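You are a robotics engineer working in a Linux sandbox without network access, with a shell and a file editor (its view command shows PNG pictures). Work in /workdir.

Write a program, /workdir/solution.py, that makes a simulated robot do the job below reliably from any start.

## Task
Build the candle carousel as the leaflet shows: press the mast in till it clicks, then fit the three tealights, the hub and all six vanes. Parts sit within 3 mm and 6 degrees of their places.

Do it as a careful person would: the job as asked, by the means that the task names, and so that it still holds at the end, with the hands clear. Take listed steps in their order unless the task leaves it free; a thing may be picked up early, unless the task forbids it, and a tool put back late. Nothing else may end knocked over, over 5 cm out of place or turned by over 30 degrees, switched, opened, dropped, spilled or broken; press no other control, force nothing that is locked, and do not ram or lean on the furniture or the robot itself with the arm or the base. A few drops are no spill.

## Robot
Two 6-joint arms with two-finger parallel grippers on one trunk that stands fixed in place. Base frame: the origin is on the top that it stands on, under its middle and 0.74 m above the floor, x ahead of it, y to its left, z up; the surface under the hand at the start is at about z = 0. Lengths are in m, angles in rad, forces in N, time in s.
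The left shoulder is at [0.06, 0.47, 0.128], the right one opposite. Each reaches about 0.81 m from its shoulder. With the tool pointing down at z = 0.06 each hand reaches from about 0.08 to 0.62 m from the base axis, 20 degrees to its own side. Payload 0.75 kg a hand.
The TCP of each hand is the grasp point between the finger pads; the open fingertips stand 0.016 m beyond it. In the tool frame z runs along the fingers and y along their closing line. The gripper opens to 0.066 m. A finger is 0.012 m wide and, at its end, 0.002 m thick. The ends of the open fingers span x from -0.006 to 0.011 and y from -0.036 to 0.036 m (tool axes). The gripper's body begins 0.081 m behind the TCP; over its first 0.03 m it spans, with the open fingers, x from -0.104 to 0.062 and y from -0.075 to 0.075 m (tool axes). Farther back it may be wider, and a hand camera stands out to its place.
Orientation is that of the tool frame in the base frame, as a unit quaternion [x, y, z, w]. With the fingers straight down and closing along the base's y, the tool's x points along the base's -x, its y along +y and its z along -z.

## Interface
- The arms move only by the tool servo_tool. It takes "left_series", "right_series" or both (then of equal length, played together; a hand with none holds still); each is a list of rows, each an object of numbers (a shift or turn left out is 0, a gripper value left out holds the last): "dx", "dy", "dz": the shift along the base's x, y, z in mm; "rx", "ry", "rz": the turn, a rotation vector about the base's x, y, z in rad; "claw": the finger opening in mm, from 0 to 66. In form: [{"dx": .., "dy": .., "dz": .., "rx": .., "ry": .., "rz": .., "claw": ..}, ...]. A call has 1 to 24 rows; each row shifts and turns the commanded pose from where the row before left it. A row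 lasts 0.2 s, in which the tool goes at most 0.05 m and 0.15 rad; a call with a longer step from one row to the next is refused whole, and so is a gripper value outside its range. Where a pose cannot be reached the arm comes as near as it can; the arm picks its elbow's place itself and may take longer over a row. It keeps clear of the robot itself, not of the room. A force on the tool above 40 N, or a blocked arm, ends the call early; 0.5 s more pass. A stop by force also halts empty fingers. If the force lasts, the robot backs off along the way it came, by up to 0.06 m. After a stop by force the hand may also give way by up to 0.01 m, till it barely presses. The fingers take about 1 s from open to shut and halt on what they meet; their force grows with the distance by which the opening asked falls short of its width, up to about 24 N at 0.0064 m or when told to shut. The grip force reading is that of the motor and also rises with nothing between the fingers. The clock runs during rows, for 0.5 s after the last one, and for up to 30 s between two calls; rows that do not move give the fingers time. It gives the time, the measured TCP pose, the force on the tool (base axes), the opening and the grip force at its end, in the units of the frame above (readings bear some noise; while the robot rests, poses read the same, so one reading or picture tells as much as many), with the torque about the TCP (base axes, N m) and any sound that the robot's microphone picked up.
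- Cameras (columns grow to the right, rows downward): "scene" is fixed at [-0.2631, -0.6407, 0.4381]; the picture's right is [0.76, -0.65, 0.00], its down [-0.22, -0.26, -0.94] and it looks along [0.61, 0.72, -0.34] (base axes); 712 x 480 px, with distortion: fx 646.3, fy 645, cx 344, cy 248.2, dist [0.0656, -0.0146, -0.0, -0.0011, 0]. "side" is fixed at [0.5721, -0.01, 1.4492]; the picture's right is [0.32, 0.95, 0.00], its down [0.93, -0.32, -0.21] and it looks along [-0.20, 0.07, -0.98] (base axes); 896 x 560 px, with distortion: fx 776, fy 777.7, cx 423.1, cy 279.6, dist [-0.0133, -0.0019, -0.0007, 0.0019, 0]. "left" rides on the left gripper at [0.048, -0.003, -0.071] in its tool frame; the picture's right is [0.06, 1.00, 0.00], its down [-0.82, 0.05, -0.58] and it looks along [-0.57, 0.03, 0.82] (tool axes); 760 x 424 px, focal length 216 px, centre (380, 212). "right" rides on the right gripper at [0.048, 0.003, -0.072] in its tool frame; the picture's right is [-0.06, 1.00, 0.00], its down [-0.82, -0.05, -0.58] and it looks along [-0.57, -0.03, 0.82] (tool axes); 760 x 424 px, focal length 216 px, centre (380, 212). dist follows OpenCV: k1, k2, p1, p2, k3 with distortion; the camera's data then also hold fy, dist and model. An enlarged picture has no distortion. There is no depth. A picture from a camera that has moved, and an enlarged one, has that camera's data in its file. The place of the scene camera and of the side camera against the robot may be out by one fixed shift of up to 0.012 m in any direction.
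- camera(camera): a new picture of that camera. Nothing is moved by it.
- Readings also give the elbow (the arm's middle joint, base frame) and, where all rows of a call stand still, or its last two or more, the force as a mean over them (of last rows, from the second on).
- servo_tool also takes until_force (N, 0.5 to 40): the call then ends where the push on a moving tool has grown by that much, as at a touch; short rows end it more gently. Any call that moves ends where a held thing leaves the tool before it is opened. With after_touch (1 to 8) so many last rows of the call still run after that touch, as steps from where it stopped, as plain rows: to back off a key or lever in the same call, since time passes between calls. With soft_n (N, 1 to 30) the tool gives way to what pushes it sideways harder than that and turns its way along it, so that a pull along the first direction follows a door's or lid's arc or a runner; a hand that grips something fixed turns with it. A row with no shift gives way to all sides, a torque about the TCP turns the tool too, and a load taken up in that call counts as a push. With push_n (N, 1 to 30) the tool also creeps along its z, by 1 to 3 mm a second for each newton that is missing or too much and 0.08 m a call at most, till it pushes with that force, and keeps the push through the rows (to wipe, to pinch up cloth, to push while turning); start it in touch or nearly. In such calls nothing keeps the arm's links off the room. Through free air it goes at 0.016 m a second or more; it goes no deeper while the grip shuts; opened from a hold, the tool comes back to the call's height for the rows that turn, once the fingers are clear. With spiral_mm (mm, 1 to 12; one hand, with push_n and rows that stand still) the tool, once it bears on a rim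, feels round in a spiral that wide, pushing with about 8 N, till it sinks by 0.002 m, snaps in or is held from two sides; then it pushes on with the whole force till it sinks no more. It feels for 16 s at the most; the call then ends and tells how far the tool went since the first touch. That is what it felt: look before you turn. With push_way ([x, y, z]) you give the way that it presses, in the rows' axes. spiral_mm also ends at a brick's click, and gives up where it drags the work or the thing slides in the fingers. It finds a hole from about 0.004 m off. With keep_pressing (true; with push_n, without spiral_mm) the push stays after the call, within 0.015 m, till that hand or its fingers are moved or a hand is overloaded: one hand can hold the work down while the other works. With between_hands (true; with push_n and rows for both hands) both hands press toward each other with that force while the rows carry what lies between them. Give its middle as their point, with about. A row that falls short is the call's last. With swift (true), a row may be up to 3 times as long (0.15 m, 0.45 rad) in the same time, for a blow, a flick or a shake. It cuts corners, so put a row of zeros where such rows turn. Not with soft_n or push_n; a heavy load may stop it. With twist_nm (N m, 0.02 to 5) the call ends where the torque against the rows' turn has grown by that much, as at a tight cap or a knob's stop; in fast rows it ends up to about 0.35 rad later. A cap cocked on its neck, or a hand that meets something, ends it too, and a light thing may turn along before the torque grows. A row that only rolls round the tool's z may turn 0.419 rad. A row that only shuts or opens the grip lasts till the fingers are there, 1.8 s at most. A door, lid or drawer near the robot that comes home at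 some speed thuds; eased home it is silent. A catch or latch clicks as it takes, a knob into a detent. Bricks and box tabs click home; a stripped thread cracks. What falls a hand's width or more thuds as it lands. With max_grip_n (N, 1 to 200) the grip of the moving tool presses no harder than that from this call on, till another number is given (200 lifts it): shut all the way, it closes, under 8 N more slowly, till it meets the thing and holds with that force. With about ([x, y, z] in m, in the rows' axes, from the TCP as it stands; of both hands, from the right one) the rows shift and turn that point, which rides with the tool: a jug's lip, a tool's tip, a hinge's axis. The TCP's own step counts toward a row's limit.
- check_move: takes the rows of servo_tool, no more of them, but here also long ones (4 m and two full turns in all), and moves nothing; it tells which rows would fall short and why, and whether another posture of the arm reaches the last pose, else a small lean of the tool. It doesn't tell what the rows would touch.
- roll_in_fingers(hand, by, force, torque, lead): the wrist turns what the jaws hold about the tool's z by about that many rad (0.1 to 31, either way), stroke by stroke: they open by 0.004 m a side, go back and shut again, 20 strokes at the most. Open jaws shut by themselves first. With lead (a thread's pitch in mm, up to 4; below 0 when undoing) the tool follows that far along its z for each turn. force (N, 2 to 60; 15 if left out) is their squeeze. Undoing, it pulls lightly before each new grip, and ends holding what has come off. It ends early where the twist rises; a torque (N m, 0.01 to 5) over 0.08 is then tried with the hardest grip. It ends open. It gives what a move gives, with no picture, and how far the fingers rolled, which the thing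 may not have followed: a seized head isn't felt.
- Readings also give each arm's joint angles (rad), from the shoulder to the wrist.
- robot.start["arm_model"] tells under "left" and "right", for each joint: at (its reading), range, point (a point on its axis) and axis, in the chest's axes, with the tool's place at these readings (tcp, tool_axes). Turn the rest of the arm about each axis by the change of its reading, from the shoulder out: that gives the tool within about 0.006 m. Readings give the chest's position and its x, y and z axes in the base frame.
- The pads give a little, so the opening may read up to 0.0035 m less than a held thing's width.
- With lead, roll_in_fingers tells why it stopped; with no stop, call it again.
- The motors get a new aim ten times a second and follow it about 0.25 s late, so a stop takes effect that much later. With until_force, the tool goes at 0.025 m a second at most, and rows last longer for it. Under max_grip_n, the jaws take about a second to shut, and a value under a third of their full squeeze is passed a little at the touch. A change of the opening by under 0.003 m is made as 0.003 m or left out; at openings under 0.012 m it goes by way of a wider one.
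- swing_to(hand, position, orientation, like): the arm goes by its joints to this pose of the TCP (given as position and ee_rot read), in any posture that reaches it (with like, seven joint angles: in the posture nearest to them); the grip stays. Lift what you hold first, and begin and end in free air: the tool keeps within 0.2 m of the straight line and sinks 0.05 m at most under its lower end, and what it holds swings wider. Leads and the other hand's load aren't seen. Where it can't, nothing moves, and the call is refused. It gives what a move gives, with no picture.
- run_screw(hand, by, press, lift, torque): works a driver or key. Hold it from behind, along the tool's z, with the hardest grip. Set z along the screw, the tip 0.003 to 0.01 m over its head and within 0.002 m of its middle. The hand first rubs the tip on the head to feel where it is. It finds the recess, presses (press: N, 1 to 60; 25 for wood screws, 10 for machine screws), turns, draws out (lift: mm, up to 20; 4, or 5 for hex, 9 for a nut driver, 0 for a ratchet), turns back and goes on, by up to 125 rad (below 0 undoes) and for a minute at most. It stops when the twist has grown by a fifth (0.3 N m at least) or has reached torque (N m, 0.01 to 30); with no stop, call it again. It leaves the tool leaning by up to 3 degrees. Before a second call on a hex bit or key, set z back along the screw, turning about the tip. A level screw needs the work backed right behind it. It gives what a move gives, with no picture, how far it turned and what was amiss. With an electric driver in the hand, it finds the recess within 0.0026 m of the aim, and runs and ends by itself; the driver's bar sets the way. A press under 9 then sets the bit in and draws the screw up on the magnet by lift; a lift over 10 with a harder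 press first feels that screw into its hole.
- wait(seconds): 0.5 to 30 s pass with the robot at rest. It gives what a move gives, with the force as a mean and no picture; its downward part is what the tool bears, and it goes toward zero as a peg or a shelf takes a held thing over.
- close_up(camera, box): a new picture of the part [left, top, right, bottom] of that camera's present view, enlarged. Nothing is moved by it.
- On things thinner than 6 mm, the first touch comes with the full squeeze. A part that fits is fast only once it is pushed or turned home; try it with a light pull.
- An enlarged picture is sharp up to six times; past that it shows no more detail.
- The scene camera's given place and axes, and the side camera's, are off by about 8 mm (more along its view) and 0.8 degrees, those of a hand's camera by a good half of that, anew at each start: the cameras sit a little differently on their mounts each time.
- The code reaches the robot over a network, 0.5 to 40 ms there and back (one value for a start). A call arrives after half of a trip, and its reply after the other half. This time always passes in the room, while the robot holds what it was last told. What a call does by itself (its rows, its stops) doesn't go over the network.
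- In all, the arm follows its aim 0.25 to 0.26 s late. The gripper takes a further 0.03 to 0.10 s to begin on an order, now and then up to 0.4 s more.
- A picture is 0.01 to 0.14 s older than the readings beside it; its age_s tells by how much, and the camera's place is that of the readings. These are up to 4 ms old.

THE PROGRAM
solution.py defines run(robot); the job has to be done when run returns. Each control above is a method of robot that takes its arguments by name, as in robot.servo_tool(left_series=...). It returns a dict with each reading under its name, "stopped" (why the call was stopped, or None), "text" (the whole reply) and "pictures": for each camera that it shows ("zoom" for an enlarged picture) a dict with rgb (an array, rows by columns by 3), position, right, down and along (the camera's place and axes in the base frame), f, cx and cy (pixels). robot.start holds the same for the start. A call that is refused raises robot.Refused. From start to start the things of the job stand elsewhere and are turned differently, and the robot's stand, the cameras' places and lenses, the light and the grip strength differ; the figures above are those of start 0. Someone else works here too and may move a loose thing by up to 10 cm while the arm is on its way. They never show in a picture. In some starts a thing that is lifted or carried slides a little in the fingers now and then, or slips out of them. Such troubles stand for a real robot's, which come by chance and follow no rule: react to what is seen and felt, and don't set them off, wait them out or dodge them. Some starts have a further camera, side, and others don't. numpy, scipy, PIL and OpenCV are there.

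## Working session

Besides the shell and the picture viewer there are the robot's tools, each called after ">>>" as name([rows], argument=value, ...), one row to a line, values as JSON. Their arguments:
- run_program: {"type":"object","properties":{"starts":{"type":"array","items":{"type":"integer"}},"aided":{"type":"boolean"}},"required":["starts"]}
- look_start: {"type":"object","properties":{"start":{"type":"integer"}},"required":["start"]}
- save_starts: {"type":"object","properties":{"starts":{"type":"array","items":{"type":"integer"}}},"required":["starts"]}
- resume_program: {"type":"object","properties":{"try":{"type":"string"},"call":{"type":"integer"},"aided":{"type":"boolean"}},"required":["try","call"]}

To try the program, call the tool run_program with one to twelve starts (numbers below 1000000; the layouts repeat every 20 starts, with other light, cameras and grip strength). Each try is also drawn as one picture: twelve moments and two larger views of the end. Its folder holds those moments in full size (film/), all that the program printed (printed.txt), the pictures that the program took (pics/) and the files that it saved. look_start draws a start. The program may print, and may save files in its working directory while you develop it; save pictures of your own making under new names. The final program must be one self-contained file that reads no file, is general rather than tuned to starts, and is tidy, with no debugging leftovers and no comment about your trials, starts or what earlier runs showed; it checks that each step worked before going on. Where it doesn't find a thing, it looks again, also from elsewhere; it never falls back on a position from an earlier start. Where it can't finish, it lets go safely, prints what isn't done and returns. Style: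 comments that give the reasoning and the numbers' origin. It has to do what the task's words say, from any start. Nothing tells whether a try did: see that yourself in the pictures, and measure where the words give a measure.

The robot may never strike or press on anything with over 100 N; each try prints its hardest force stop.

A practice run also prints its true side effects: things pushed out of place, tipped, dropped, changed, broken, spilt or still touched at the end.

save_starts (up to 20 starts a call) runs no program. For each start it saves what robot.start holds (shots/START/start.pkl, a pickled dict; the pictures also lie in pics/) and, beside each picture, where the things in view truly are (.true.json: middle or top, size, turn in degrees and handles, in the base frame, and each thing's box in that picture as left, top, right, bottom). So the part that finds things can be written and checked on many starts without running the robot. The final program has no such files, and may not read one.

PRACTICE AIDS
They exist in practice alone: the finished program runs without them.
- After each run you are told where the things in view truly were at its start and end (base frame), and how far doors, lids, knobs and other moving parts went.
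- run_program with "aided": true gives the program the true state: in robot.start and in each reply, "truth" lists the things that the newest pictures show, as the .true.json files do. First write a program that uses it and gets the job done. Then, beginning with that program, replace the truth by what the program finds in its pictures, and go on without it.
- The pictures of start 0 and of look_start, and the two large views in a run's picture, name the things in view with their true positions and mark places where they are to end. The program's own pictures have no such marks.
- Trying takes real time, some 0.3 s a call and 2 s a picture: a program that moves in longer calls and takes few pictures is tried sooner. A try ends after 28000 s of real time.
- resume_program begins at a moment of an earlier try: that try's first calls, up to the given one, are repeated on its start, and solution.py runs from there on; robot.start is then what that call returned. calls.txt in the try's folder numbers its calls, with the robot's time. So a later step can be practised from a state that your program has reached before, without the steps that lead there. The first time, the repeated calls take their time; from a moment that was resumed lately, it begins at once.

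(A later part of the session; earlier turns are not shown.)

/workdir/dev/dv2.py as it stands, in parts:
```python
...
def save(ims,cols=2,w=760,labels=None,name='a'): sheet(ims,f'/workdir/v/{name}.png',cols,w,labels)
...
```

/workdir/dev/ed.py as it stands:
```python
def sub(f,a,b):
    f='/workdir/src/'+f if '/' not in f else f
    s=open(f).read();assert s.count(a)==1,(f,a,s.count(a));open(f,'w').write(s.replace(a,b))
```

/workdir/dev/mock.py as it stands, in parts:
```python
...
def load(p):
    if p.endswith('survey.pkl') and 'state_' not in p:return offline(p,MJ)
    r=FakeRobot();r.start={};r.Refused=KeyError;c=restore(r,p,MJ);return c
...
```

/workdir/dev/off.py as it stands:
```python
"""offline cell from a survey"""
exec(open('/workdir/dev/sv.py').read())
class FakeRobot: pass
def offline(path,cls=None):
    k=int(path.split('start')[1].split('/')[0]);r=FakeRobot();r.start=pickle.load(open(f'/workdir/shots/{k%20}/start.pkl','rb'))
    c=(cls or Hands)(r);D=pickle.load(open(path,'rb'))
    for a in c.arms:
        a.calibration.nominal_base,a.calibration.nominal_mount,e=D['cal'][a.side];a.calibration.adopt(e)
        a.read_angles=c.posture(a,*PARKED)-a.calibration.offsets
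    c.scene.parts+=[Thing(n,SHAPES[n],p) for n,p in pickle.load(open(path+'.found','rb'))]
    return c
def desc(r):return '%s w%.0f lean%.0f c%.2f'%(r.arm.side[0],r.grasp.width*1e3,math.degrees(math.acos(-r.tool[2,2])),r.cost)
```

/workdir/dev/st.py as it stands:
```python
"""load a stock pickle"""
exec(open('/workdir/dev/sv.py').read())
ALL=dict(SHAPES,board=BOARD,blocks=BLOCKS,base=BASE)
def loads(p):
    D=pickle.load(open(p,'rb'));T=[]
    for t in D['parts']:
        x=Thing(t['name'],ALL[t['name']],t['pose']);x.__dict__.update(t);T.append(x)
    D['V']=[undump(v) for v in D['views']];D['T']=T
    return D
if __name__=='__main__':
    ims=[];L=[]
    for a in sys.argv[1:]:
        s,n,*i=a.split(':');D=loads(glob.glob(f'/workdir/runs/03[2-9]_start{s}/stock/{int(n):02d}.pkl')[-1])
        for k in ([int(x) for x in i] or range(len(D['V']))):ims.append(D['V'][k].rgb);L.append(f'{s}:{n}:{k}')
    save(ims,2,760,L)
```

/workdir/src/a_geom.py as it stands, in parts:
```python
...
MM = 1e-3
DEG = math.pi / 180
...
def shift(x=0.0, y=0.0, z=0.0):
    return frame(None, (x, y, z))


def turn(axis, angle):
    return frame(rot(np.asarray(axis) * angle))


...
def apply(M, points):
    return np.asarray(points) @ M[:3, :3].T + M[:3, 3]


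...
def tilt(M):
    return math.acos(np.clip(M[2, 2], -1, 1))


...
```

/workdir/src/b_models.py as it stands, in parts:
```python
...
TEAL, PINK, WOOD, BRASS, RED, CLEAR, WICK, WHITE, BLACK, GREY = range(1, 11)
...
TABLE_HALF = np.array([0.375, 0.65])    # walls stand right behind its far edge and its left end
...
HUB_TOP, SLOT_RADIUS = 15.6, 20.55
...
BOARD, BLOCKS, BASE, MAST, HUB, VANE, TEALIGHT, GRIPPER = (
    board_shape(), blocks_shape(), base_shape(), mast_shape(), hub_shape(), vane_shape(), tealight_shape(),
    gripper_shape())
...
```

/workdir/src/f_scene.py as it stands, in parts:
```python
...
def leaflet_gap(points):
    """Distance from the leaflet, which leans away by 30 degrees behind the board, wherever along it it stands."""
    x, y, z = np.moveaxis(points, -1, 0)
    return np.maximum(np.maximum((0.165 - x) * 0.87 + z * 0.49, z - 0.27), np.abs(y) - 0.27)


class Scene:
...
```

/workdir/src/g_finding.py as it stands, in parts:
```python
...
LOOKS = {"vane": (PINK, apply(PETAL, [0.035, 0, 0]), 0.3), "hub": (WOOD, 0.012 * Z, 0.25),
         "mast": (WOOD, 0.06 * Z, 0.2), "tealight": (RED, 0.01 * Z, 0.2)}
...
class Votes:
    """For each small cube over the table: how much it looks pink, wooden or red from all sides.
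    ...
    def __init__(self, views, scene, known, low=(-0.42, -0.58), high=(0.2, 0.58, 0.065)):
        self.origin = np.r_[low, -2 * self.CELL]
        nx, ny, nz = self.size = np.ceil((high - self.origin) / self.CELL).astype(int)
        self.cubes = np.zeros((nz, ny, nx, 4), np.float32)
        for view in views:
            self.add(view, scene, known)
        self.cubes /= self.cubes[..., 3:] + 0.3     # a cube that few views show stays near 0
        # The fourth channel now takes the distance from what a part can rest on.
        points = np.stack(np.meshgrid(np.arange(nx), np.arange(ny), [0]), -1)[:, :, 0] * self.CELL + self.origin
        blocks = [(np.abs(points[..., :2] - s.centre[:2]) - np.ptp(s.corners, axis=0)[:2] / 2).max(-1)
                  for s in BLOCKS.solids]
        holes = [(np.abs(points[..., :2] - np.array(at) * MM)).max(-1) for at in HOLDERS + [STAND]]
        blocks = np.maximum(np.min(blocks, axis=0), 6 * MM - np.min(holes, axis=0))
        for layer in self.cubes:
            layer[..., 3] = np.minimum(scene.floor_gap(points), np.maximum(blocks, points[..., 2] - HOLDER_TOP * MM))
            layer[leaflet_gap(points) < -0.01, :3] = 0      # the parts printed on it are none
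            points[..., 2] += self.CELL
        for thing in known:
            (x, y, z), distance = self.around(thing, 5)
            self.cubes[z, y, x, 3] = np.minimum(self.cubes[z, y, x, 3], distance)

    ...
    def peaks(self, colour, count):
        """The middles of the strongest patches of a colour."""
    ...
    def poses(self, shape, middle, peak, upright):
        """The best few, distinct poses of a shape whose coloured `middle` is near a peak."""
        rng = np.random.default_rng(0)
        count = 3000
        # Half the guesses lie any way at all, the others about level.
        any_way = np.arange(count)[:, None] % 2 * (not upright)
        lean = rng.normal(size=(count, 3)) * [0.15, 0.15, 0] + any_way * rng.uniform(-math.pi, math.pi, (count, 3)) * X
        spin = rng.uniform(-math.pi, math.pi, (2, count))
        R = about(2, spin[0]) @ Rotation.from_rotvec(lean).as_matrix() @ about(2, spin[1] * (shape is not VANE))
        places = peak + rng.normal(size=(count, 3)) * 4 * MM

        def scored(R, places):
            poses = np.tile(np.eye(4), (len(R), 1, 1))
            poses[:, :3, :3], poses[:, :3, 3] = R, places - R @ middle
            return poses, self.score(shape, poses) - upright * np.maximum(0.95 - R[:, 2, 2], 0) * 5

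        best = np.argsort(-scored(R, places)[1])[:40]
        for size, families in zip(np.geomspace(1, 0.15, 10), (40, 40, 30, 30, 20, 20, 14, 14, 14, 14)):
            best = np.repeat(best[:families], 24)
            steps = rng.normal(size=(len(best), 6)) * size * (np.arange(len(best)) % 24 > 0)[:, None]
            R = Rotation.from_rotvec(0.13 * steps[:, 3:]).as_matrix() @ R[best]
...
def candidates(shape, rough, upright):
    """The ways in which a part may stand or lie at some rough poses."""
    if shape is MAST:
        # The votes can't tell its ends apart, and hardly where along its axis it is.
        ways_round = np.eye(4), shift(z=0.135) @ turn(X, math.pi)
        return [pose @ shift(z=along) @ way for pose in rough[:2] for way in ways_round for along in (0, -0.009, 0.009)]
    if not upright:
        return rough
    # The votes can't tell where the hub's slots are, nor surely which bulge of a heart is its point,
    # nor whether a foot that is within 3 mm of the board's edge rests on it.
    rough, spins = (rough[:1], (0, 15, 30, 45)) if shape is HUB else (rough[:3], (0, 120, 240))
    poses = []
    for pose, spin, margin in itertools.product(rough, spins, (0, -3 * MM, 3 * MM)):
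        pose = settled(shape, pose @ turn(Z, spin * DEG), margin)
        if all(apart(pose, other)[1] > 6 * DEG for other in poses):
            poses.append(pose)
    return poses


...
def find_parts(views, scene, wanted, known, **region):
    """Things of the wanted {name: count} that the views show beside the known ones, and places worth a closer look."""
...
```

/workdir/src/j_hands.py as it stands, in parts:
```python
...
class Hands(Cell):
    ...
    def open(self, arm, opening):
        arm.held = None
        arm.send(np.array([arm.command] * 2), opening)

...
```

View /workdir/v/a.png

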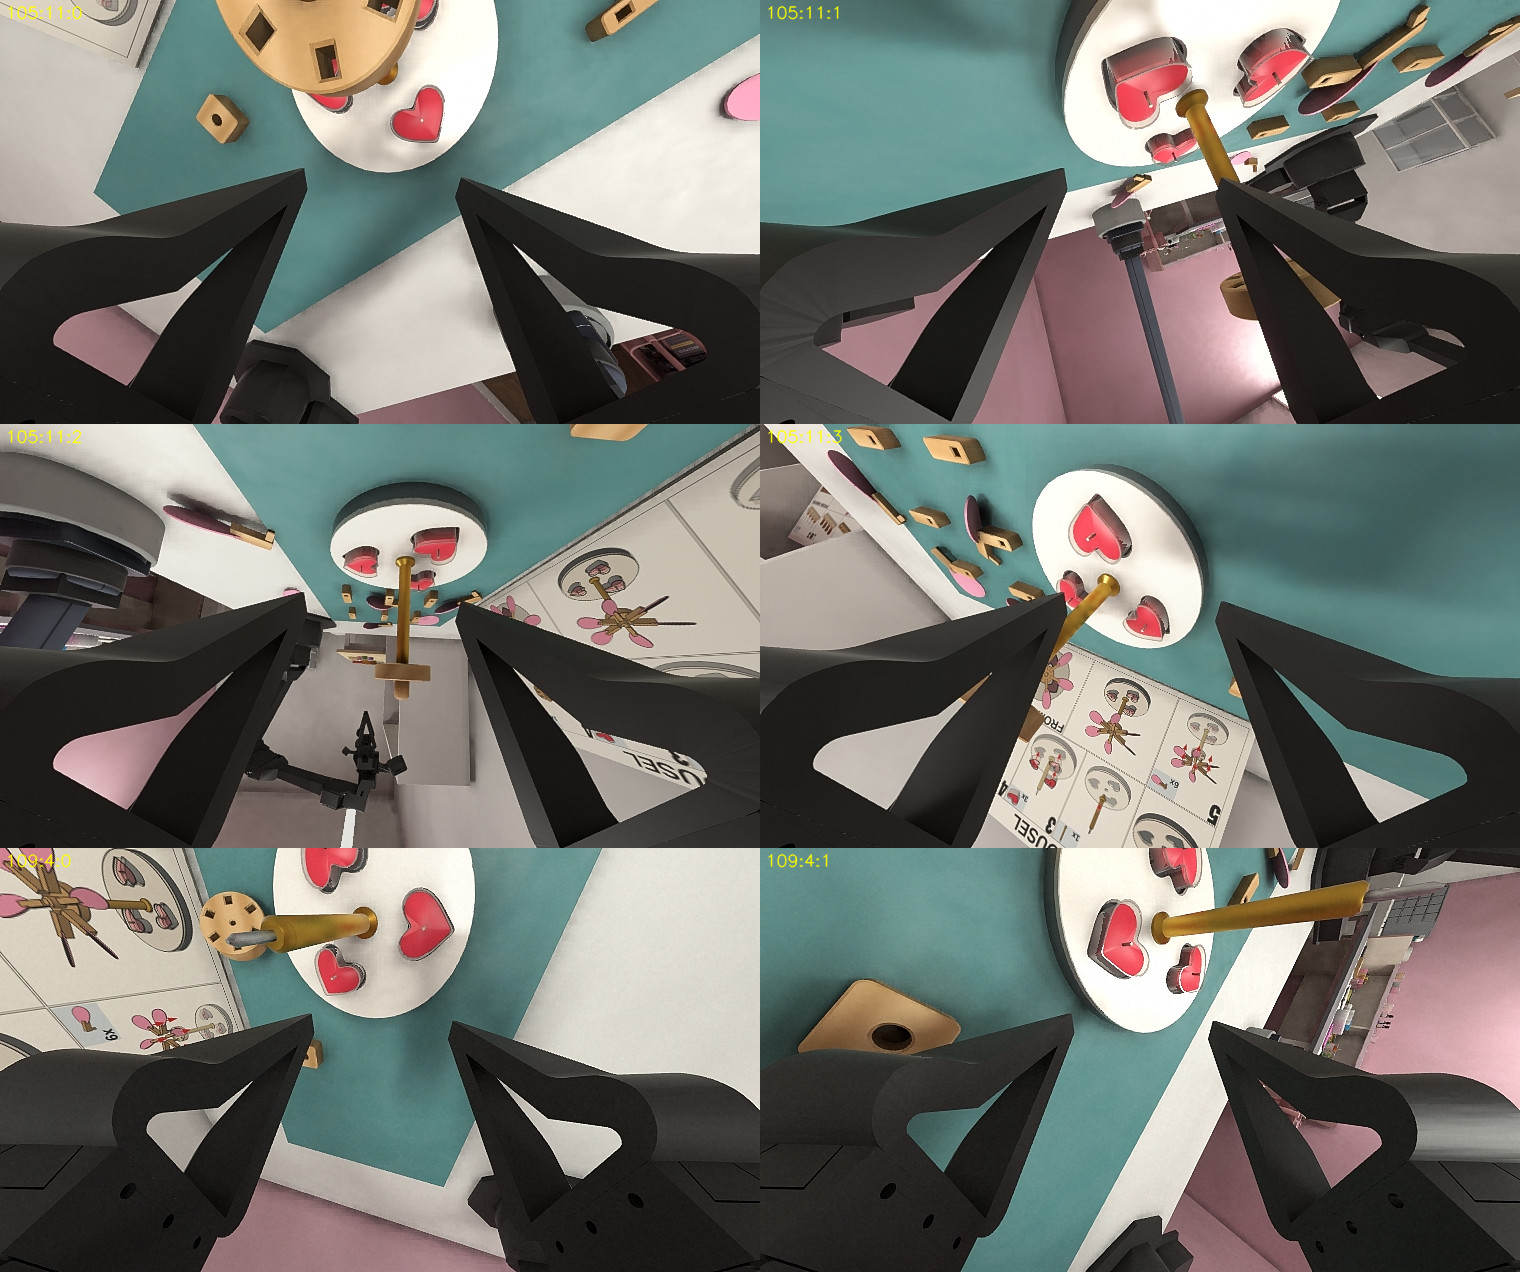

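```bash
cd /workdir; cat > dev/t78.py <<'E'
"""replay find_parts on stock pickles: python3 dev/t78.py kind [run:n ...]"""
__name__='x';exec(open('/workdir/dev/st.py').read())
BB={'vane':np.array([.0411,0,.003]),'hub':np.array([0,0,.017]),'tealight':np.array([0,0,.012]),'mast':np.array([0,0,.075])}
np.set_printoptions(precision=2,suppress=True,linewidth=200)
kind=sys.argv[1];verbose='-v' in sys.argv
def log(*a):
    if verbose:print('    ',*a)
sel=[a for a in sys.argv[2:] if a[0]!='-']
files=sorted(glob.glob('/workdir/runs/03[2-9]_*/stock/*.pkl'))
def key(p):return p.split('_start')[1].split('/')[0]+':'+str(int(p[-6:-4]))
def things_of(T):return T['things'] if isinstance(T,dict) else T
for p in files:
    if sel and key(p) not in sel and key(p).split(':')[0] not in sel:continue
    D=pickle.load(open(p,'rb'))
    if not D['missing'][kind]:continue
    if not sel and not D['region']:continue
    D=loads(p);sc=Scene([]);sc.arms=[];sc.parts=D['T'];t0=time.time()
    found,hints=find_parts(D['V'],sc,{kind:D['missing'][kind]},list(sc.parts),**D['region'])
    T=[t for t in things_of(D['truth']) if kind in t['name']]
    out=[]
    for f in found:
        at=apply(f.pose,BB[kind])+D['origin']
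        t=min(T,key=lambda t:np.linalg.norm(at-t['centre'])) if T else None
        out.append('at %s tilt %.0f'%(np.round((at-D['origin'])/MM),tilt(f.pose)/DEG)+(' ERR %.1f true tilt %d'%(np.linalg.norm(at-t['centre'])/MM,t['tilt']) if t else ' no truth'))
    print(key(p),len(D['V']),'views','%.0fs'%(time.time()-t0),out or ['-- true',[(np.round((t['centre']-D['origin'])/MM),t['tilt']) for t in T][:1],'hints',np.round(np.array(hints)/MM).tolist()],flush=True)
E
python3 - <<'E'
exec(open('/workdir/dev/ed.py').read())
sub('g_finding.py','''        places = peak + rng.normal(size=(count, 3)) * 4 * MM
''','''        places = peak + rng.normal(size=(count, 3)) * 4 * MM
        if shape is MAST:       # the peak may be anywhere along it
            places += R[:, :, 2] * rng.uniform(-0.06, 0.06, (count, 1))
''')
sub('g_finding.py','''    if not upright:
        return rough
''','''    if shape is HUB and not upright:
        # Nor on which side of the disc the knob is.
        ways_up = np.eye(4), shift(z=HUB_TOP * MM) @ turn(X, math.pi)
        return [pose @ way @ turn(Z, spin * DEG) for pose in rough[:2] for way in ways_up for spin in (0, 20, 40)]
    if not upright:
        return rough
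''')
E
(timeout 550 python3 dev/t78.py mast > /tmp/a.txt 2>&1 &  timeout 550 python3 dev/t78.py hub -v > /tmp/b.txt 2>&1; wait); cut -c1-200 /tmp/a.txt; grep -v "^    " /tmp/b.txt | cut -c1-200
```

```text
100:2 2 views 2s ['-- true', [(array([ 63., 239.,  22.]), 98)], 'hints', [[59.0, 166.0, 48.0], [54.0, 139.0, 62.0]]]
100:3 3 views 2s ['at [ 61. 215.  31.] tilt 106 ERR 25.3 true tilt 98']
100:4 4 views 2s ['-- true', [(array([ 63., 239.,  22.]), 98)], 'hints', [[59.0, 166.0, 48.0], [54.0, 139.0, 62.0]]]
101:2 2 views 2s ['at [75. 35. 18.] tilt 92 ERR 0.8 true tilt 92']
102:2 2 views 1s ['at [85. 91. 25.] tilt 104 ERR 1.9 true tilt 103']
103:2 2 views 1s ['at [-131.   73.   17.] tilt 93 ERR 0.7 true tilt 92']
104:2 2 views 3s ['-- true', [(array([-82.,  64.,  32.]), 78)], 'hints', [[-75.0, 53.0, 46.0], [-93.0, 75.0, 46.0]]]
105:5 2 views 2s ['-- true', [(array([153.,  16.,  16.]), 90)], 'hints', [[159.0, 70.0, 28.0], [159.0, 23.0, 26.0]]]
105:6 2 views 2s ['at [153.  16.  15.] tilt 91 ERR 0.9 true tilt 90']
106:2 2 views 3s ['at [107. 137.  15.] tilt 93 ERR 3.5 true tilt 92']
107:2 2 views 2s ['-- true', [(array([111.,  29.,  18.]), 92)], 'hints', [[112.0, 89.0, 40.0], [139.0, 92.0, 33.0]]]
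107:3 3 views 2s ['-- true', [(array([111.,  29.,  18.]), 92)], 'hints', [[107.0, 89.0, 45.0], [69.0, 87.0, 45.0]]]
107:4 4 views 3s ['-- true', [(array([111.,  29.,  18.]), 92)], 'hints', [[119.0, 27.0, 17.0], [144.0, 12.0, 17.0]]]
107:6 2 views 2s ['-- true', [(array([111.,  29.,  18.]), 92)], 'hints', [[-500.0, 120.0, 37.0], [-475.0, 223.0, 29.0]]]
107:7 3 views 3s ['-- true', [(array([111.,  29.,  18.]), 92)], 'hints', [[-492.0, 340.0, 40.0], [-465.0, 342.0, 40.0]]]
107:8 4 views 3s ['-- true', [(array([111.,  29.,  18.]), 92)], 'hints', [[-487.0, 335.0, 41.0], [-460.0, 330.0, 37.0]]]
107:9 2 views 2s ['-- true', [(array([111.,  29.,  18.]), 92)], 'hints', [[-440.0, 245.0, 34.0], [-475.0, 215.0, 37.0]]]
107:10 3 views 3s ['-- true', [(array([111.,  29.,  18.]), 92)], 'hints', [[-495.0, 243.0, 37.0], [-522.0, 250.0, 37.0]]]
107:11 4 views 3s ['-- true', [(array([111.,  29.,  18.]), 92)], 'hints', [[-508.0, 200.0, 28.0], [-495.0, 245.0, 38.0]]]
107:13 2 views 1s ['at [-67. 167.  16.] tilt 92 ERR 3.8 true tilt 92']
108:2 2 views 2s ['-- true', [(array([123., 103.,  31.]), 79)], 'hints', [[103.0, 89.0, 40.0], [131.0, 92.0, 33.0]]]
108:3 3 views 2s ['-- true', [(array([123., 103.,  31.]), 79)], 'hints', [[98.0, 89.0, 47.0], [126.0, 94.0, 49.0]]]
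108:4 4 views 3s ['-- true', [(array([123., 103.,  31.]), 79)], 'hints', [[101.0, 89.0, 46.0], [128.0, 94.0, 47.0]]]
108:6 2 views 2s ['-- true', [(array([123., 103.,  31.]), 79)], 'hints', [[-465.0, 270.0, 30.0], [-432.0, 93.0, 23.0]]]
108:7 3 views 3s ['-- true', [(array([123., 103.,  31.]), 79)], 'hints', [[-487.0, 163.0, 39.0], [-462.0, 150.0, 42.0]]]
108:8 4 views 3s ['-- true', [(array([123., 103.,  31.]), 79)], 'hints', [[-492.0, 160.0, 40.0], [-507.0, 120.0, 38.0]]]
108:9 2 views 2s ['-- true', [(array([123., 103.,  31.]), 79)], 'hints', [[-480.0, 148.0, 40.0], [-478.0, 175.0, 42.0]]]
108:10 3 views 3s ['-- true', [(array([123., 103.,  31.]), 79)], 'hints', [[-478.0, 173.0, 41.0], [-475.0, 145.0, 39.0]]]
108:11 4 views 4s ['-- true', [(array([123., 103.,  31.]), 79)], 'hints', [[-445.0, 133.0, 37.0], [-470.0, 145.0, 37.0]]]
108:13 2 views 2s ['-- true', [(array([123., 103.,  31.]), 79)], 'hints', [[-462.0, 252.0, 30.0], [-430.0, 78.0, 23.0]]]
108:14 3 views 3s ['-- true', [(array([123., 103.,  31.]), 79)], 'hints', [[-465.0, 240.0, 32.0], [-487.0, 145.0, 38.0]]]
108:15 4 views 4s ['-- true', [(array([123., 103.,  31.]), 79)], 'hints', [[-467.0, 148.0, 37.0], [-440.0, 150.0, 41.0]]]
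108:16 2 views 2s ['-- true', [(array([123., 103.,  31.]), 79)], 'hints', [[-445.0, 195.0, 39.0], [-438.0, 168.0, 37.0]]]
108:17 3 views 3s ['-- true', [(array([123., 103.,  31.]), 79)], 'hints', [[-452.0, 178.0, 38.0], [-432.0, 158.0, 37.0]]]
108:18 4 views 3s ['-- true', [(array([123., 103.,  31.]), 79)], 'hints', [[-465.0, 173.0, 39.0], [-440.0, 160.0, 39.0]]]
108:20 2 views 2s ['-- true', [(array([123., 103.,  31.]), 79)], 'hints', [[-435.0, 175.0, 35.0], [-462.0, 180.0, 28.0]]]
108:21 3 views 3s ['-- true', [(array([123., 103.,  31.]), 79)], 'hints', [[-467.0, 195.0, 28.0], [-438.0, 312.0, 36.0]]]
108:22 4 views 3s ['-- true', [(array([123., 103.,  31.]), 79)], 'hints', [[-435.0, 318.0, 33.0], [-462.0, 315.0, 31.0]]]
109:2 2 views 2s ['at [108.  30.  18.] tilt 92 ERR 0.5 true tilt 92']
100:8 2 views 2s ['at [44. 98. 36.] tilt 98 ERR 1.3 true tilt 100']
100:9 2 views 3s ['at [-123.  104.   39.] tilt 39 ERR 17.9 true tilt 140']
101:4 2 views 2s ['-- true', [(array([-17., 302.,  26.]), 0)], 'hints', [[-211.0, 71.0, 142.0], [-184.0, 63.0, 154.0]]]
101:5 3 views 2s ['-- true', [(array([-17., 302.,  26.]), 0)], 'hints', [[-211.0, 71.0, 142.0], [-184.0, 63.0, 154.0]]]
101:6 4 views 2s ['-- true', [(array([-17., 302.,  26.]), 0)], 'hints', [[-71.0, 196.0, 73.0], [-211.0, -9.0, 189.0]]]
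102:5 2 views 3s ['at [ 66. 117.  36.] tilt 29 ERR 2.4 true tilt 29']
103:5 2 views 1s ['at [ 49. 119.  26.] tilt 0 ERR 13.3 true tilt 22']
104:5 2 views 2s ['-- true', [(array([122., -17.,  26.]), 0)], 'hints', [[-213.0, 45.0, 136.0], [-186.0, 40.0, 149.0]]]
104:6 3 views 1s ['at [121. -17.  26.] tilt 1 ERR 1.3 true tilt 0']
105:9 2 views 4s ['-- true', [(array([-10.,   0., 161.]), 0)], 'hints', [[-4.0, 17.0, 108.0], [21.0, 30.0, 101.0]]]
105:10 3 views 4s ['-- true', [(array([-10.,   0., 161.]), 0)], 'hints', [[-4.0, 17.0, 113.0], [21.0, 30.0, 104.0]]]
105:11 4 views 4s ['-- true', [(array([-10.,   0., 161.]), 0)], 'hints', [[-4.0, 20.0, 125.0], [-29.0, 7.0, 153.0]]]
105:13 2 views 3s ['-- true', [(array([-10.,   0., 161.]), 0)], 'hints', [[-415.0, -205.0, 36.0], [-422.0, -282.0, 27.0]]]
105:14 2 views 3s ['-- true', [(array([-10.,   0., 161.]), 0)], 'hints', [[-415.0, -205.0, 36.0], [-422.0, -282.0, 27.0]]]
105:16 2 views 3s ['-- true', [(array([-10.,   0., 161.]), 0)], 'hints', [[-430.0, 180.0, 32.0], [-427.0, 152.0, 31.0]]]
105:17 2 views 3s ['-- true', [(array([-10.,   0., 161.]), 0)], 'hints', [[-430.0, 180.0, 32.0], [-427.0, 152.0, 31.0]]]
105:18 2 views 4s ['-- true', [(array([-10.,   0., 161.]), 0)], 'hints', [[-432.0, 253.0, 35.0], [-460.0, 250.0, 34.0]]]
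105:19 3 views 5s ['-- true', [(array([-10.,   0., 161.]), 0)], 'hints', [[-432.0, 253.0, 35.0], [-460.0, 250.0, 35.0]]]
105:20 4 views 6s ['-- true', [(array([-10.,   0., 161.]), 0)], 'hints', [[-430.0, 253.0, 33.0], [-457.0, 248.0, 34.0]]]
105:22 2 views 4s ['at [-418.  334.   38.] tilt 50 ERR 541.9 true tilt 0']
105:24 2 views 4s ['-- true', [(array([-10.,   0., 161.]), 0)], 'hints', [[-428.0, -153.0, 35.0], [-428.0, -295.0, 33.0]]]
105:25 2 views 4s ['-- true', [(array([-10.,   0., 161.]), 0)], 'hints', [[-428.0, -153.0, 35.0], [-428.0, -295.0, 33.0]]]
106:7 2 views 2s ['at [-170.   50.   23.] tilt 17 ERR 1.4 true tilt 16']
107:19 2 views 2s ['-- true', [(array([ 64., 308.,  26.]), 0)], 'hints', [[26.0, 192.0, 104.0], [16.0, 165.0, 122.0]]]
107:20 3 views 2s ['-- true', [(array([ 64., 308.,  26.]), 0)], 'hints', [[23.0, 182.0, 110.0], [11.0, 157.0, 128.0]]]
107:21 4 views 2s ['-- true', [(array([ 64., 308.,  26.]), 0)], 'hints', [[23.0, 182.0, 110.0], [11.0, 157.0, 128.0]]]
109:4 2 views 3s ['at [117.  16.  25.] tilt 141 ERR 1.7 true tilt 140']
```

```bash
cd /workdir; sed -n '/def outposts/,/^$/p' src/a_geom.py; cat > dev/t79.py <<'E'
__name__='x';exec(open('/workdir/dev/st.py').read())
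np.set_printoptions(precision=2,suppress=True,linewidth=200)
def log(*a):pass
ims=[];L=[]
for a in sys.argv[1:]:
    s,n=a.split(':');D=loads(glob.glob(f'/workdir/runs/03[2-9]_start{s}/stock/{int(n):02d}.pkl')[-1])
    sc=Scene([]);sc.arms=[];sc.parts=D['T'];votes=Votes(D['V'],sc,list(sc.parts),**D['region'])
    T=D['truth'];T=T['things'] if isinstance(T,dict) else T;t=[t for t in T if 'mast' in t['name']][0];c=t['centre']-D['origin']
    print(a,'true',c*1e3,t['yaw'],t['tilt'])
    for peak in votes.peaks(WOOD,4):
        P,sco=votes.poses(MAST,LOOKS['mast'][1],peak,False)
        print('  peak',peak*1e3,'%.2f'%sco,[(np.round(apply(p,[0,0,.075])*1e3),np.round(p[:3,2],2)) for p in P[:2]])
    im=np.clip(votes.cubes[...,1],0,1);top=im.max(0);side=im.max(1)
    I=np.vstack([top,np.ones((2,top.shape[1])),side[::-1]]);ims.append(cv2.resize((np.dstack([I]*3)*255).astype(np.uint8),None,fx=3,fy=3,interpolation=cv2.INTER_NEAREST));L.append(a)
save(ims,4,400,L)
E
python3 dev/t79.py 108:4 107:4 104:2 100:4
```

```text
    def outposts(self):
        """Some thirty points that span the shape."""
        points = np.vstack([self.corners, self.skin(4)[0]])
        chosen = [np.argmax(np.linalg.norm(points - self.centre, axis=1))]
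        nearest = np.inf
        for _ in range(29):
            nearest = np.minimum(nearest, np.linalg.norm(points - points[chosen[-1]], axis=1))
            chosen.append(np.argmax(nearest))
        return points[chosen]

108:4 true [123. 103.  31.] -83.0 79
  peak [100.75  89.02  46.48] 0.48 [(array([101.,  86.,  85.]), array([ 0.  , -0.07,  1.  ])), (array([100.,  90.,  82.]), array([-0.05,  0.05, -1.  ]))]
  peak [128.25  94.02  47.07] 0.46 [(array([105.,  88.,  80.]), array([-0.  ,  0.07, -1.  ])), (array([107.,  87.,  85.]), array([-0.1 , -0.12,  0.99]))]
  peak [73.25 86.52 35.38] 0.47 [(array([104.,  88.,  85.]), array([-0.03, -0.08,  1.  ])), (array([95., 87., 80.]), array([ 0.29, -0.06,  0.96]))]
  peak [155.75  99.02  39.18] 0.37 [(array([128.,  92.,  59.]), array([ 0.5 ,  0.11, -0.86])), (array([138.,  92.,  38.]), array([ 0.83,  0.09, -0.55]))]
107:4 true [111.  29.  18.] 61.0 92
  peak [119.2   26.66  16.96] 0.45 [(array([168.,  27., -49.]), array([ 0.13,  0.11, -0.99]))]
  peak [144.2   11.66  17.08] 0.50 [(array([192.,  19.,  -1.]), array([-0.92, -0.17,  0.35])), (array([207.,  25., -27.]), array([ 0.76,  0.15, -0.63]))]
  peak [109.2   89.16  51.47] 0.25 [(array([137.,  90.,  38.]), array([-0.96, -0.03,  0.29])), (array([108.,  91.,  83.]), array([-0.27,  0.01,  0.96]))]
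  peak [69.2  86.66 55.3 ] 0.26 [(array([114.,  90.,  40.]), array([-0.94, -0.04,  0.33])), (array([113.,  90.,  38.]), array([ 0.93,  0.05, -0.36]))]
104:2 true [-82.  64.  32.] 21.0 78
  peak [-75.3   52.93  45.51] 0.60 [(array([-78.,  52.,  93.]), array([-0.  , -0.04,  1.  ])), (array([-79.,  55., 103.]), array([-0.16,  0.18,  0.97]))]
  peak [-92.8   75.43  46.22] 0.52 [(array([-85.,  65.,  85.]), array([-0.06,  0.01,  1.  ])), (array([-86.,  65.,  82.]), array([-0.03,  0.07, -1.  ]))]
  peak [-57.8   30.43  46.37] 0.58 [(array([-68.,  39., 103.]), array([-0.01, -0.01,  1.  ])), (array([-77.,  53., 100.]), array([-0.2 ,  0.27,  0.94]))]
  peak [-110.3    97.93   41.59] 0.44 [(array([-65.,  39.,  38.]), array([ 0.57, -0.8 ,  0.19])), (array([-93.,  75.,  64.]), array([-0.35,  0.54, -0.76]))]
100:4 true [ 63. 239.  22.] 152.0 98
  peak [ 58.75 166.06  47.59] 0.53 [(array([ 61., 225.,  41.]), array([ 0.06,  0.99, -0.14])), (array([ 57., 176.,  52.]), array([-0.12, -0.96,  0.24]))]
  peak [ 53.75 138.56  62.37] 0.45 [(array([ 63., 192.,  42.]), array([ 0.08,  0.99, -0.14])), (array([ 50., 134., 100.]), array([ 0.03, -0.03, -1.  ]))]
  peak [158.75  36.06  60.2 ] -0.07 [(array([155.,  42.,  81.]), array([ 0.15, -0.04, -0.99])), (array([172.,  41.,  76.]), array([ 0.45, -0.06, -0.89]))]
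  peak [158.75 116.06  66.1 ] -0.25 [(array([115., 150.,  51.]), array([ 0.86, -0.46,  0.21])), (array([180., 125.,  83.]), array([-0.12,  0.06, -0.99]))]
```

View /workdir/v/a.png

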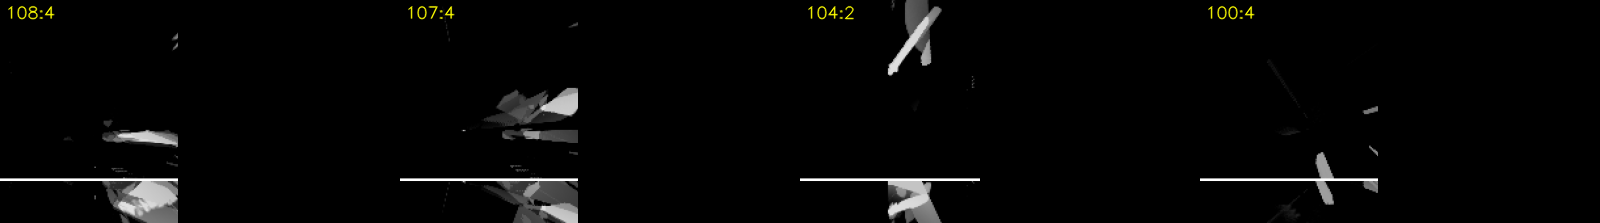

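```bash
cd /workdir; python3 - <<'E'
exec(open('/workdir/dev/ed.py').read())
sub('g_finding.py','''        self.cubes /= self.cubes[..., 3:] + 0.3     # a cube that few views show stays near 0
''','''        self.cubes /= self.cubes[..., 3:] + 0.3     # a cube that few views show stays near 0
        self.cubes[[0, -1]] = self.cubes[:, [0, -1]] = self.cubes[:, :, [0, -1]] = 0    # these stand for all beyond
''')
sub('g_finding.py','''            layer[leaflet_gap(points) < -0.01, :3] = 0      # the parts printed on it are none
''','''            # The parts printed on the leaflet are none, nor is the wooden floor beyond the table.
            layer[(leaflet_gap(points) < -0.01) | (np.abs(points[..., :2]) > TABLE_HALF + 0.02).any(-1), :3] = 0
''')
sub('g_finding.py','''        any_way = np.arange(count)[:, None] % 2 * (not upright)
        lean = rng.normal(size=(count, 3)) * [0.15, 0.15, 0] + any_way * rng.uniform(-math.pi, math.pi, (count, 3)) * X
''','''        lean = rng.normal(size=(count, 3)) * [0.15, 0.15, 0] + (shape is MAST) * math.pi / 2 * X
        lean[::2, 0] += (not upright) * rng.uniform(-math.pi, math.pi, count // 2)
''')
E
sed -i 's/    if not sel and not D\[.region.\]:continue/    if not sel and (not D["region"] or D["region"]["low"][0]<-0.5):continue/' dev/t78.py
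(timeout 550 python3 dev/t78.py mast > /tmp/a.txt 2>&1 &  timeout 550 python3 dev/t78.py hub -v > /tmp/b.txt 2>&1; wait); cut -c1-200 /tmp/a.txt; grep -v "^    " /tmp/b.txt | cut -c1-200; grep -B6 "^100:9\|^103:5" /tmp/b.txt | cut -c1-200
```

```text
100:2 2 views 2s ['-- true', [(array([ 63., 239.,  22.]), 98)], 'hints', [[59.0, 156.0, 51.0], [51.0, 129.0, 65.0]]]
100:3 3 views 1s ['-- true', [(array([ 63., 239.,  22.]), 98)], 'hints', [[59.0, 156.0, 51.0], [51.0, 129.0, 65.0]]]
100:4 4 views 2s ['-- true', [(array([ 63., 239.,  22.]), 98)], 'hints', [[59.0, 156.0, 51.0], [51.0, 129.0, 65.0]]]
101:2 2 views 1s ['at [76. 35. 18.] tilt 92 ERR 0.8 true tilt 92']
102:2 2 views 2s ['at [85. 91. 26.] tilt 103 ERR 1.3 true tilt 103']
103:2 2 views 2s ['at [-131.   73.   17.] tilt 93 ERR 0.9 true tilt 92']
104:2 2 views 2s ['at [-83.  64.  32.] tilt 78 ERR 0.7 true tilt 78']
105:5 2 views 2s ['at [147.  16.  21.] tilt 98 ERR 8.2 true tilt 90']
105:6 2 views 2s ['at [153.  16.  15.] tilt 91 ERR 0.9 true tilt 90']
106:2 2 views 3s ['-- true', [(array([106., 135.,  18.]), 92)], 'hints', [[52.0, 107.0, 29.0], [79.0, 117.0, 26.0]]]
107:2 2 views 2s ['-- true', [(array([111.,  29.,  18.]), 92)], 'hints', [[114.0, 89.0, 39.0], [87.0, 87.0, 41.0]]]
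107:3 3 views 2s ['-- true', [(array([111.,  29.,  18.]), 92)], 'hints', [[109.0, 89.0, 43.0], [69.0, 87.0, 45.0]]]
107:4 4 views 3s ['-- true', [(array([111.,  29.,  18.]), 92)], 'hints', [[119.0, 27.0, 17.0], [144.0, 12.0, 17.0]]]
107:13 2 views 1s ['at [-70. 165.  17.] tilt 92 ERR 1.5 true tilt 92']
108:2 2 views 2s ['-- true', [(array([123., 103.,  31.]), 79)], 'hints', [[103.0, 89.0, 40.0], [131.0, 92.0, 33.0]]]
108:3 3 views 2s ['-- true', [(array([123., 103.,  31.]), 79)], 'hints', [[98.0, 89.0, 46.0], [71.0, 87.0, 36.0]]]
108:4 4 views 3s ['-- true', [(array([123., 103.,  31.]), 79)], 'hints', [[103.0, 92.0, 45.0], [131.0, 94.0, 46.0]]]
109:2 2 views 1s ['at [108.  30.  18.] tilt 92 ERR 0.4 true tilt 92']
100:8 2 views 2s ['at [44. 98. 36.] tilt 98 ERR 1.3 true tilt 100']
100:9 2 views 3s ['at [-114.  111.   25.] tilt 141 ERR 0.5 true tilt 140']
101:4 2 views 2s ['-- true', [(array([-17., 302.,  26.]), 0)], 'hints', [[-201.0, 68.0, 145.0], [-174.0, 61.0, 160.0]]]
101:5 3 views 2s ['-- true', [(array([-17., 302.,  26.]), 0)], 'hints', [[-201.0, 68.0, 145.0], [-174.0, 61.0, 160.0]]]
101:6 4 views 2s ['-- true', [(array([-17., 302.,  26.]), 0)], 'hints', [[-74.0, 196.0, 74.0], [-211.0, -7.0, 188.0]]]
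102:5 2 views 3s ['at [ 65. 117.  37.] tilt 29 ERR 1.3 true tilt 29']
103:5 2 views 1s ['at [ 48. 119.  26.] tilt 0 ERR 13.2 true tilt 22']
104:5 2 views 2s ['-- true', [(array([122., -17.,  26.]), 0)], 'hints', [[-203.0, 45.0, 139.0], [-176.0, 35.0, 154.0]]]
104:6 3 views 3s ['-- true', [(array([122., -17.,  26.]), 0)], 'hints', [[104.0, 0.0, 29.0], [87.0, 23.0, 42.0]]]
105:9 2 views 4s ['-- true', [(array([-10.,   0., 161.]), 0)], 'hints', [[-4.0, 17.0, 108.0], [21.0, 30.0, 101.0]]]
105:10 3 views 5s ['-- true', [(array([-10.,   0., 161.]), 0)], 'hints', [[-4.0, 17.0, 113.0], [21.0, 30.0, 104.0]]]
105:11 4 views 5s ['-- true', [(array([-10.,   0., 161.]), 0)], 'hints', [[-4.0, 20.0, 125.0], [-29.0, 7.0, 153.0]]]
106:7 2 views 1s ['at [-170.   50.   23.] tilt 17 ERR 1.4 true tilt 16']
107:19 2 views 1s ['-- true', [(array([ 64., 308.,  26.]), 0)], 'hints', [[23.0, 182.0, 109.0], [11.0, 157.0, 128.0]]]
107:20 3 views 2s ['-- true', [(array([ 64., 308.,  26.]), 0)], 'hints', [[21.0, 177.0, 113.0], [8.0, 152.0, 132.0]]]
107:21 4 views 2s ['-- true', [(array([ 64., 308.,  26.]), 0)], 'hints', [[21.0, 177.0, 113.0], [8.0, 152.0, 132.0]]]
109:4 2 views 2s ['at [103.  17.  37.] tilt 128 ERR 16.7 true tilt 140']
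100:8 2 views 2s ['at [44. 98. 36.] tilt 98 ERR 1.3 true tilt 100']
     hub [0.63 0.64 0.62 0.63] share 0.27 [-115.69  107.15    9.3 ]
     hub [0.47 0.49 0.5  0.48] share 0.19 [-120.17  106.19    9.48]
     hub [0.5  0.64 0.62 0.53] share 0.27 [-118.41  106.44    9.15]
     hub [0.49 0.47 0.52 0.54] share 0.18 [-118.13  106.28    9.18]
     hub [1.29 1.25 1.27 1.14 1.29 1.28 1.22 1.15 1.16 1.28 1.12 1.27] share 0.81 [-114.26  110.63   25.76]
100:9 2 views 3s ['at [-114.  111.   25.] tilt 141 ERR 0.5 true tilt 140']
--
     hub [0.51 0.47 0.2  0.29] share 0.43 [ 69.7  121.3    8.99]
     hub [0.25 0.22 0.28 0.37] share 0.32 [ 66.98 122.14   9.04]
     hub [0.55 0.58 0.52 0.49] share 0.54 [ 70.26 125.62   9.02]
     hub [0.8  1.13 0.67 0.74 0.76 0.77 1.12 0.77 0.85 1.1  0.92 1.  ] share 0.89 [ 65.16 117.66  35.71]
102:5 2 views 3s ['at [ 65. 117.  37.] tilt 29 ERR 1.3 true tilt 29']
     hub [0.62 0.58 0.81 0.63] share 0.55 [ 44.28 116.25   9.05]
103:5 2 views 1s ['at [ 48. 119.  26.] tilt 0 ERR 13.2 true tilt 22']
```

```bash
cd /workdir; python3 dev/st.py 102:22 ; cat dev/mock.py | head -80; ls runs/032_start102/*.pkl
```

```text
"""logic/planner test: perfect arms and eyes. python3 dev/mock.py path... [-v]"""
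exec(open('/workdir/dev/off.py').read())
exec(open('/workdir/dev/xlib.py').read())
MAXT=2
VERB='-v' in sys.argv
EV=collections.Counter()
def log(*a):
    if a[0]=='TROUBLE':
        EV['trouble']+=1;print('  T:',[l.split(', in ')[-1] for l in a[1].split('\n') if ', in ' in l],a[1].strip().split('\n')[-1])
        if EV['trouble']>=MAXT:raise KeyError('troubles')
    elif a[0]=="show":EV["show" if a[1] is not None else "noshow"]+=1
    elif VERB and a[0] in("PLAN","DELIVER","drag"):print(*a)
    if a[0]=='drag':EV['drag']+=1
    if a[0]=='DELIVER' and a[2] and 'MEET' in a[2]:EV['meet']+=1
    if a[0]=='DELIVER' and a[2] and 'on board' in a[2]:EV['board']+=1
def keep(*a,**k):pass
rng=np.random.default_rng(1)
def follow(s,path,opening=None,rest=1):
    EV['rows']+=len(path)+rest+2.5
    s.read_angles=path[-1]-s.calibration.offsets;s.command=s.read_angles
    if opening is not None:s.opening=opening
    if s.held:s.held.pose=s.pose@s.grip
def send(s,c,opening=None):
    EV['rows']+=5
    if opening is not None:s.opening=opening
def call(s,m,**k):s.snapped=True;EV['rows']+=5
Arm.follow,Arm.send,Arm.anchor,Arm.call=follow,send,lambda s:None,call
FakeRobot.wait=FakeRobot.servo_tool=None
class MJ(Job):
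    def look(s,arm,at=None,radius=0):
        v=Dummy();v.arm=arm;v.pose=arm.pose@arm.calibration.mount;EV['pics']+=1;return v
    def refit(s,t,views,belief,slack=None,riders=()):return 1.0
    def sight_rotor(s,arm,view=None):s.scene.reseat();EV['pics']+=2;return 0
    def shut(s,arm,w):arm.opening=w-.001;arm.reply={arm.side+'_contact_force':0};return True
    def take(s,reach,t):
        Job.take(s,reach,t);a=reach.arm
        a.grip=moved(a.grip,rng.normal(size=6)*[.0008,0,.001,.01,.025,.015]);t.pose=a.pose@a.grip
    def in_view(s,a,t):return True
    def sight_held(s,a,view=None):
        if "-u" in sys.argv and view is not None:a.unsure=True
    def search(s,n):raise KeyError('search')
def load(p):
    if p.endswith('survey.pkl') and 'state_' not in p:return offline(p,MJ)
    r=FakeRobot();r.start={};r.Refused=KeyError;c=restore(r,p,MJ);return c
if __name__=='__main__':
  for p in [a for a in sys.argv[1:] if a[0]!='-']:
    c=load(p);EV.clear();t0=time.process_time()
    for a in c.arms:a.command=a.read_angles;a.reply={a.side+'_contact_force':0}
    watchdog(400)
    try:c.assemble()
    except KeyError as e:print(repr(e))
    print(p,{n:len(c.scene.seated(n)) for n in KIT},dict(EV),'sim~%.0f cpu %.0f'%(EV['rows']*.2,time.process_time()-t0),flush=True)
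runs/032_start102/state_hub0.pkl
runs/032_start102/state_hub1.pkl
runs/032_start102/state_mast0.pkl
runs/032_start102/state_mast1.pkl
runs/032_start102/state_survey.pkl
runs/032_start102/state_tealight0.pkl
runs/032_start102/state_tealight1.pkl
runs/032_start102/state_tealight2.pkl
runs/032_start102/state_tealight3.pkl
runs/032_start102/state_vane0.pkl
runs/032_start102/state_vane1.pkl
runs/032_start102/state_vane2.pkl
runs/032_start102/state_vane3.pkl
runs/032_start102/state_vane4.pkl
```

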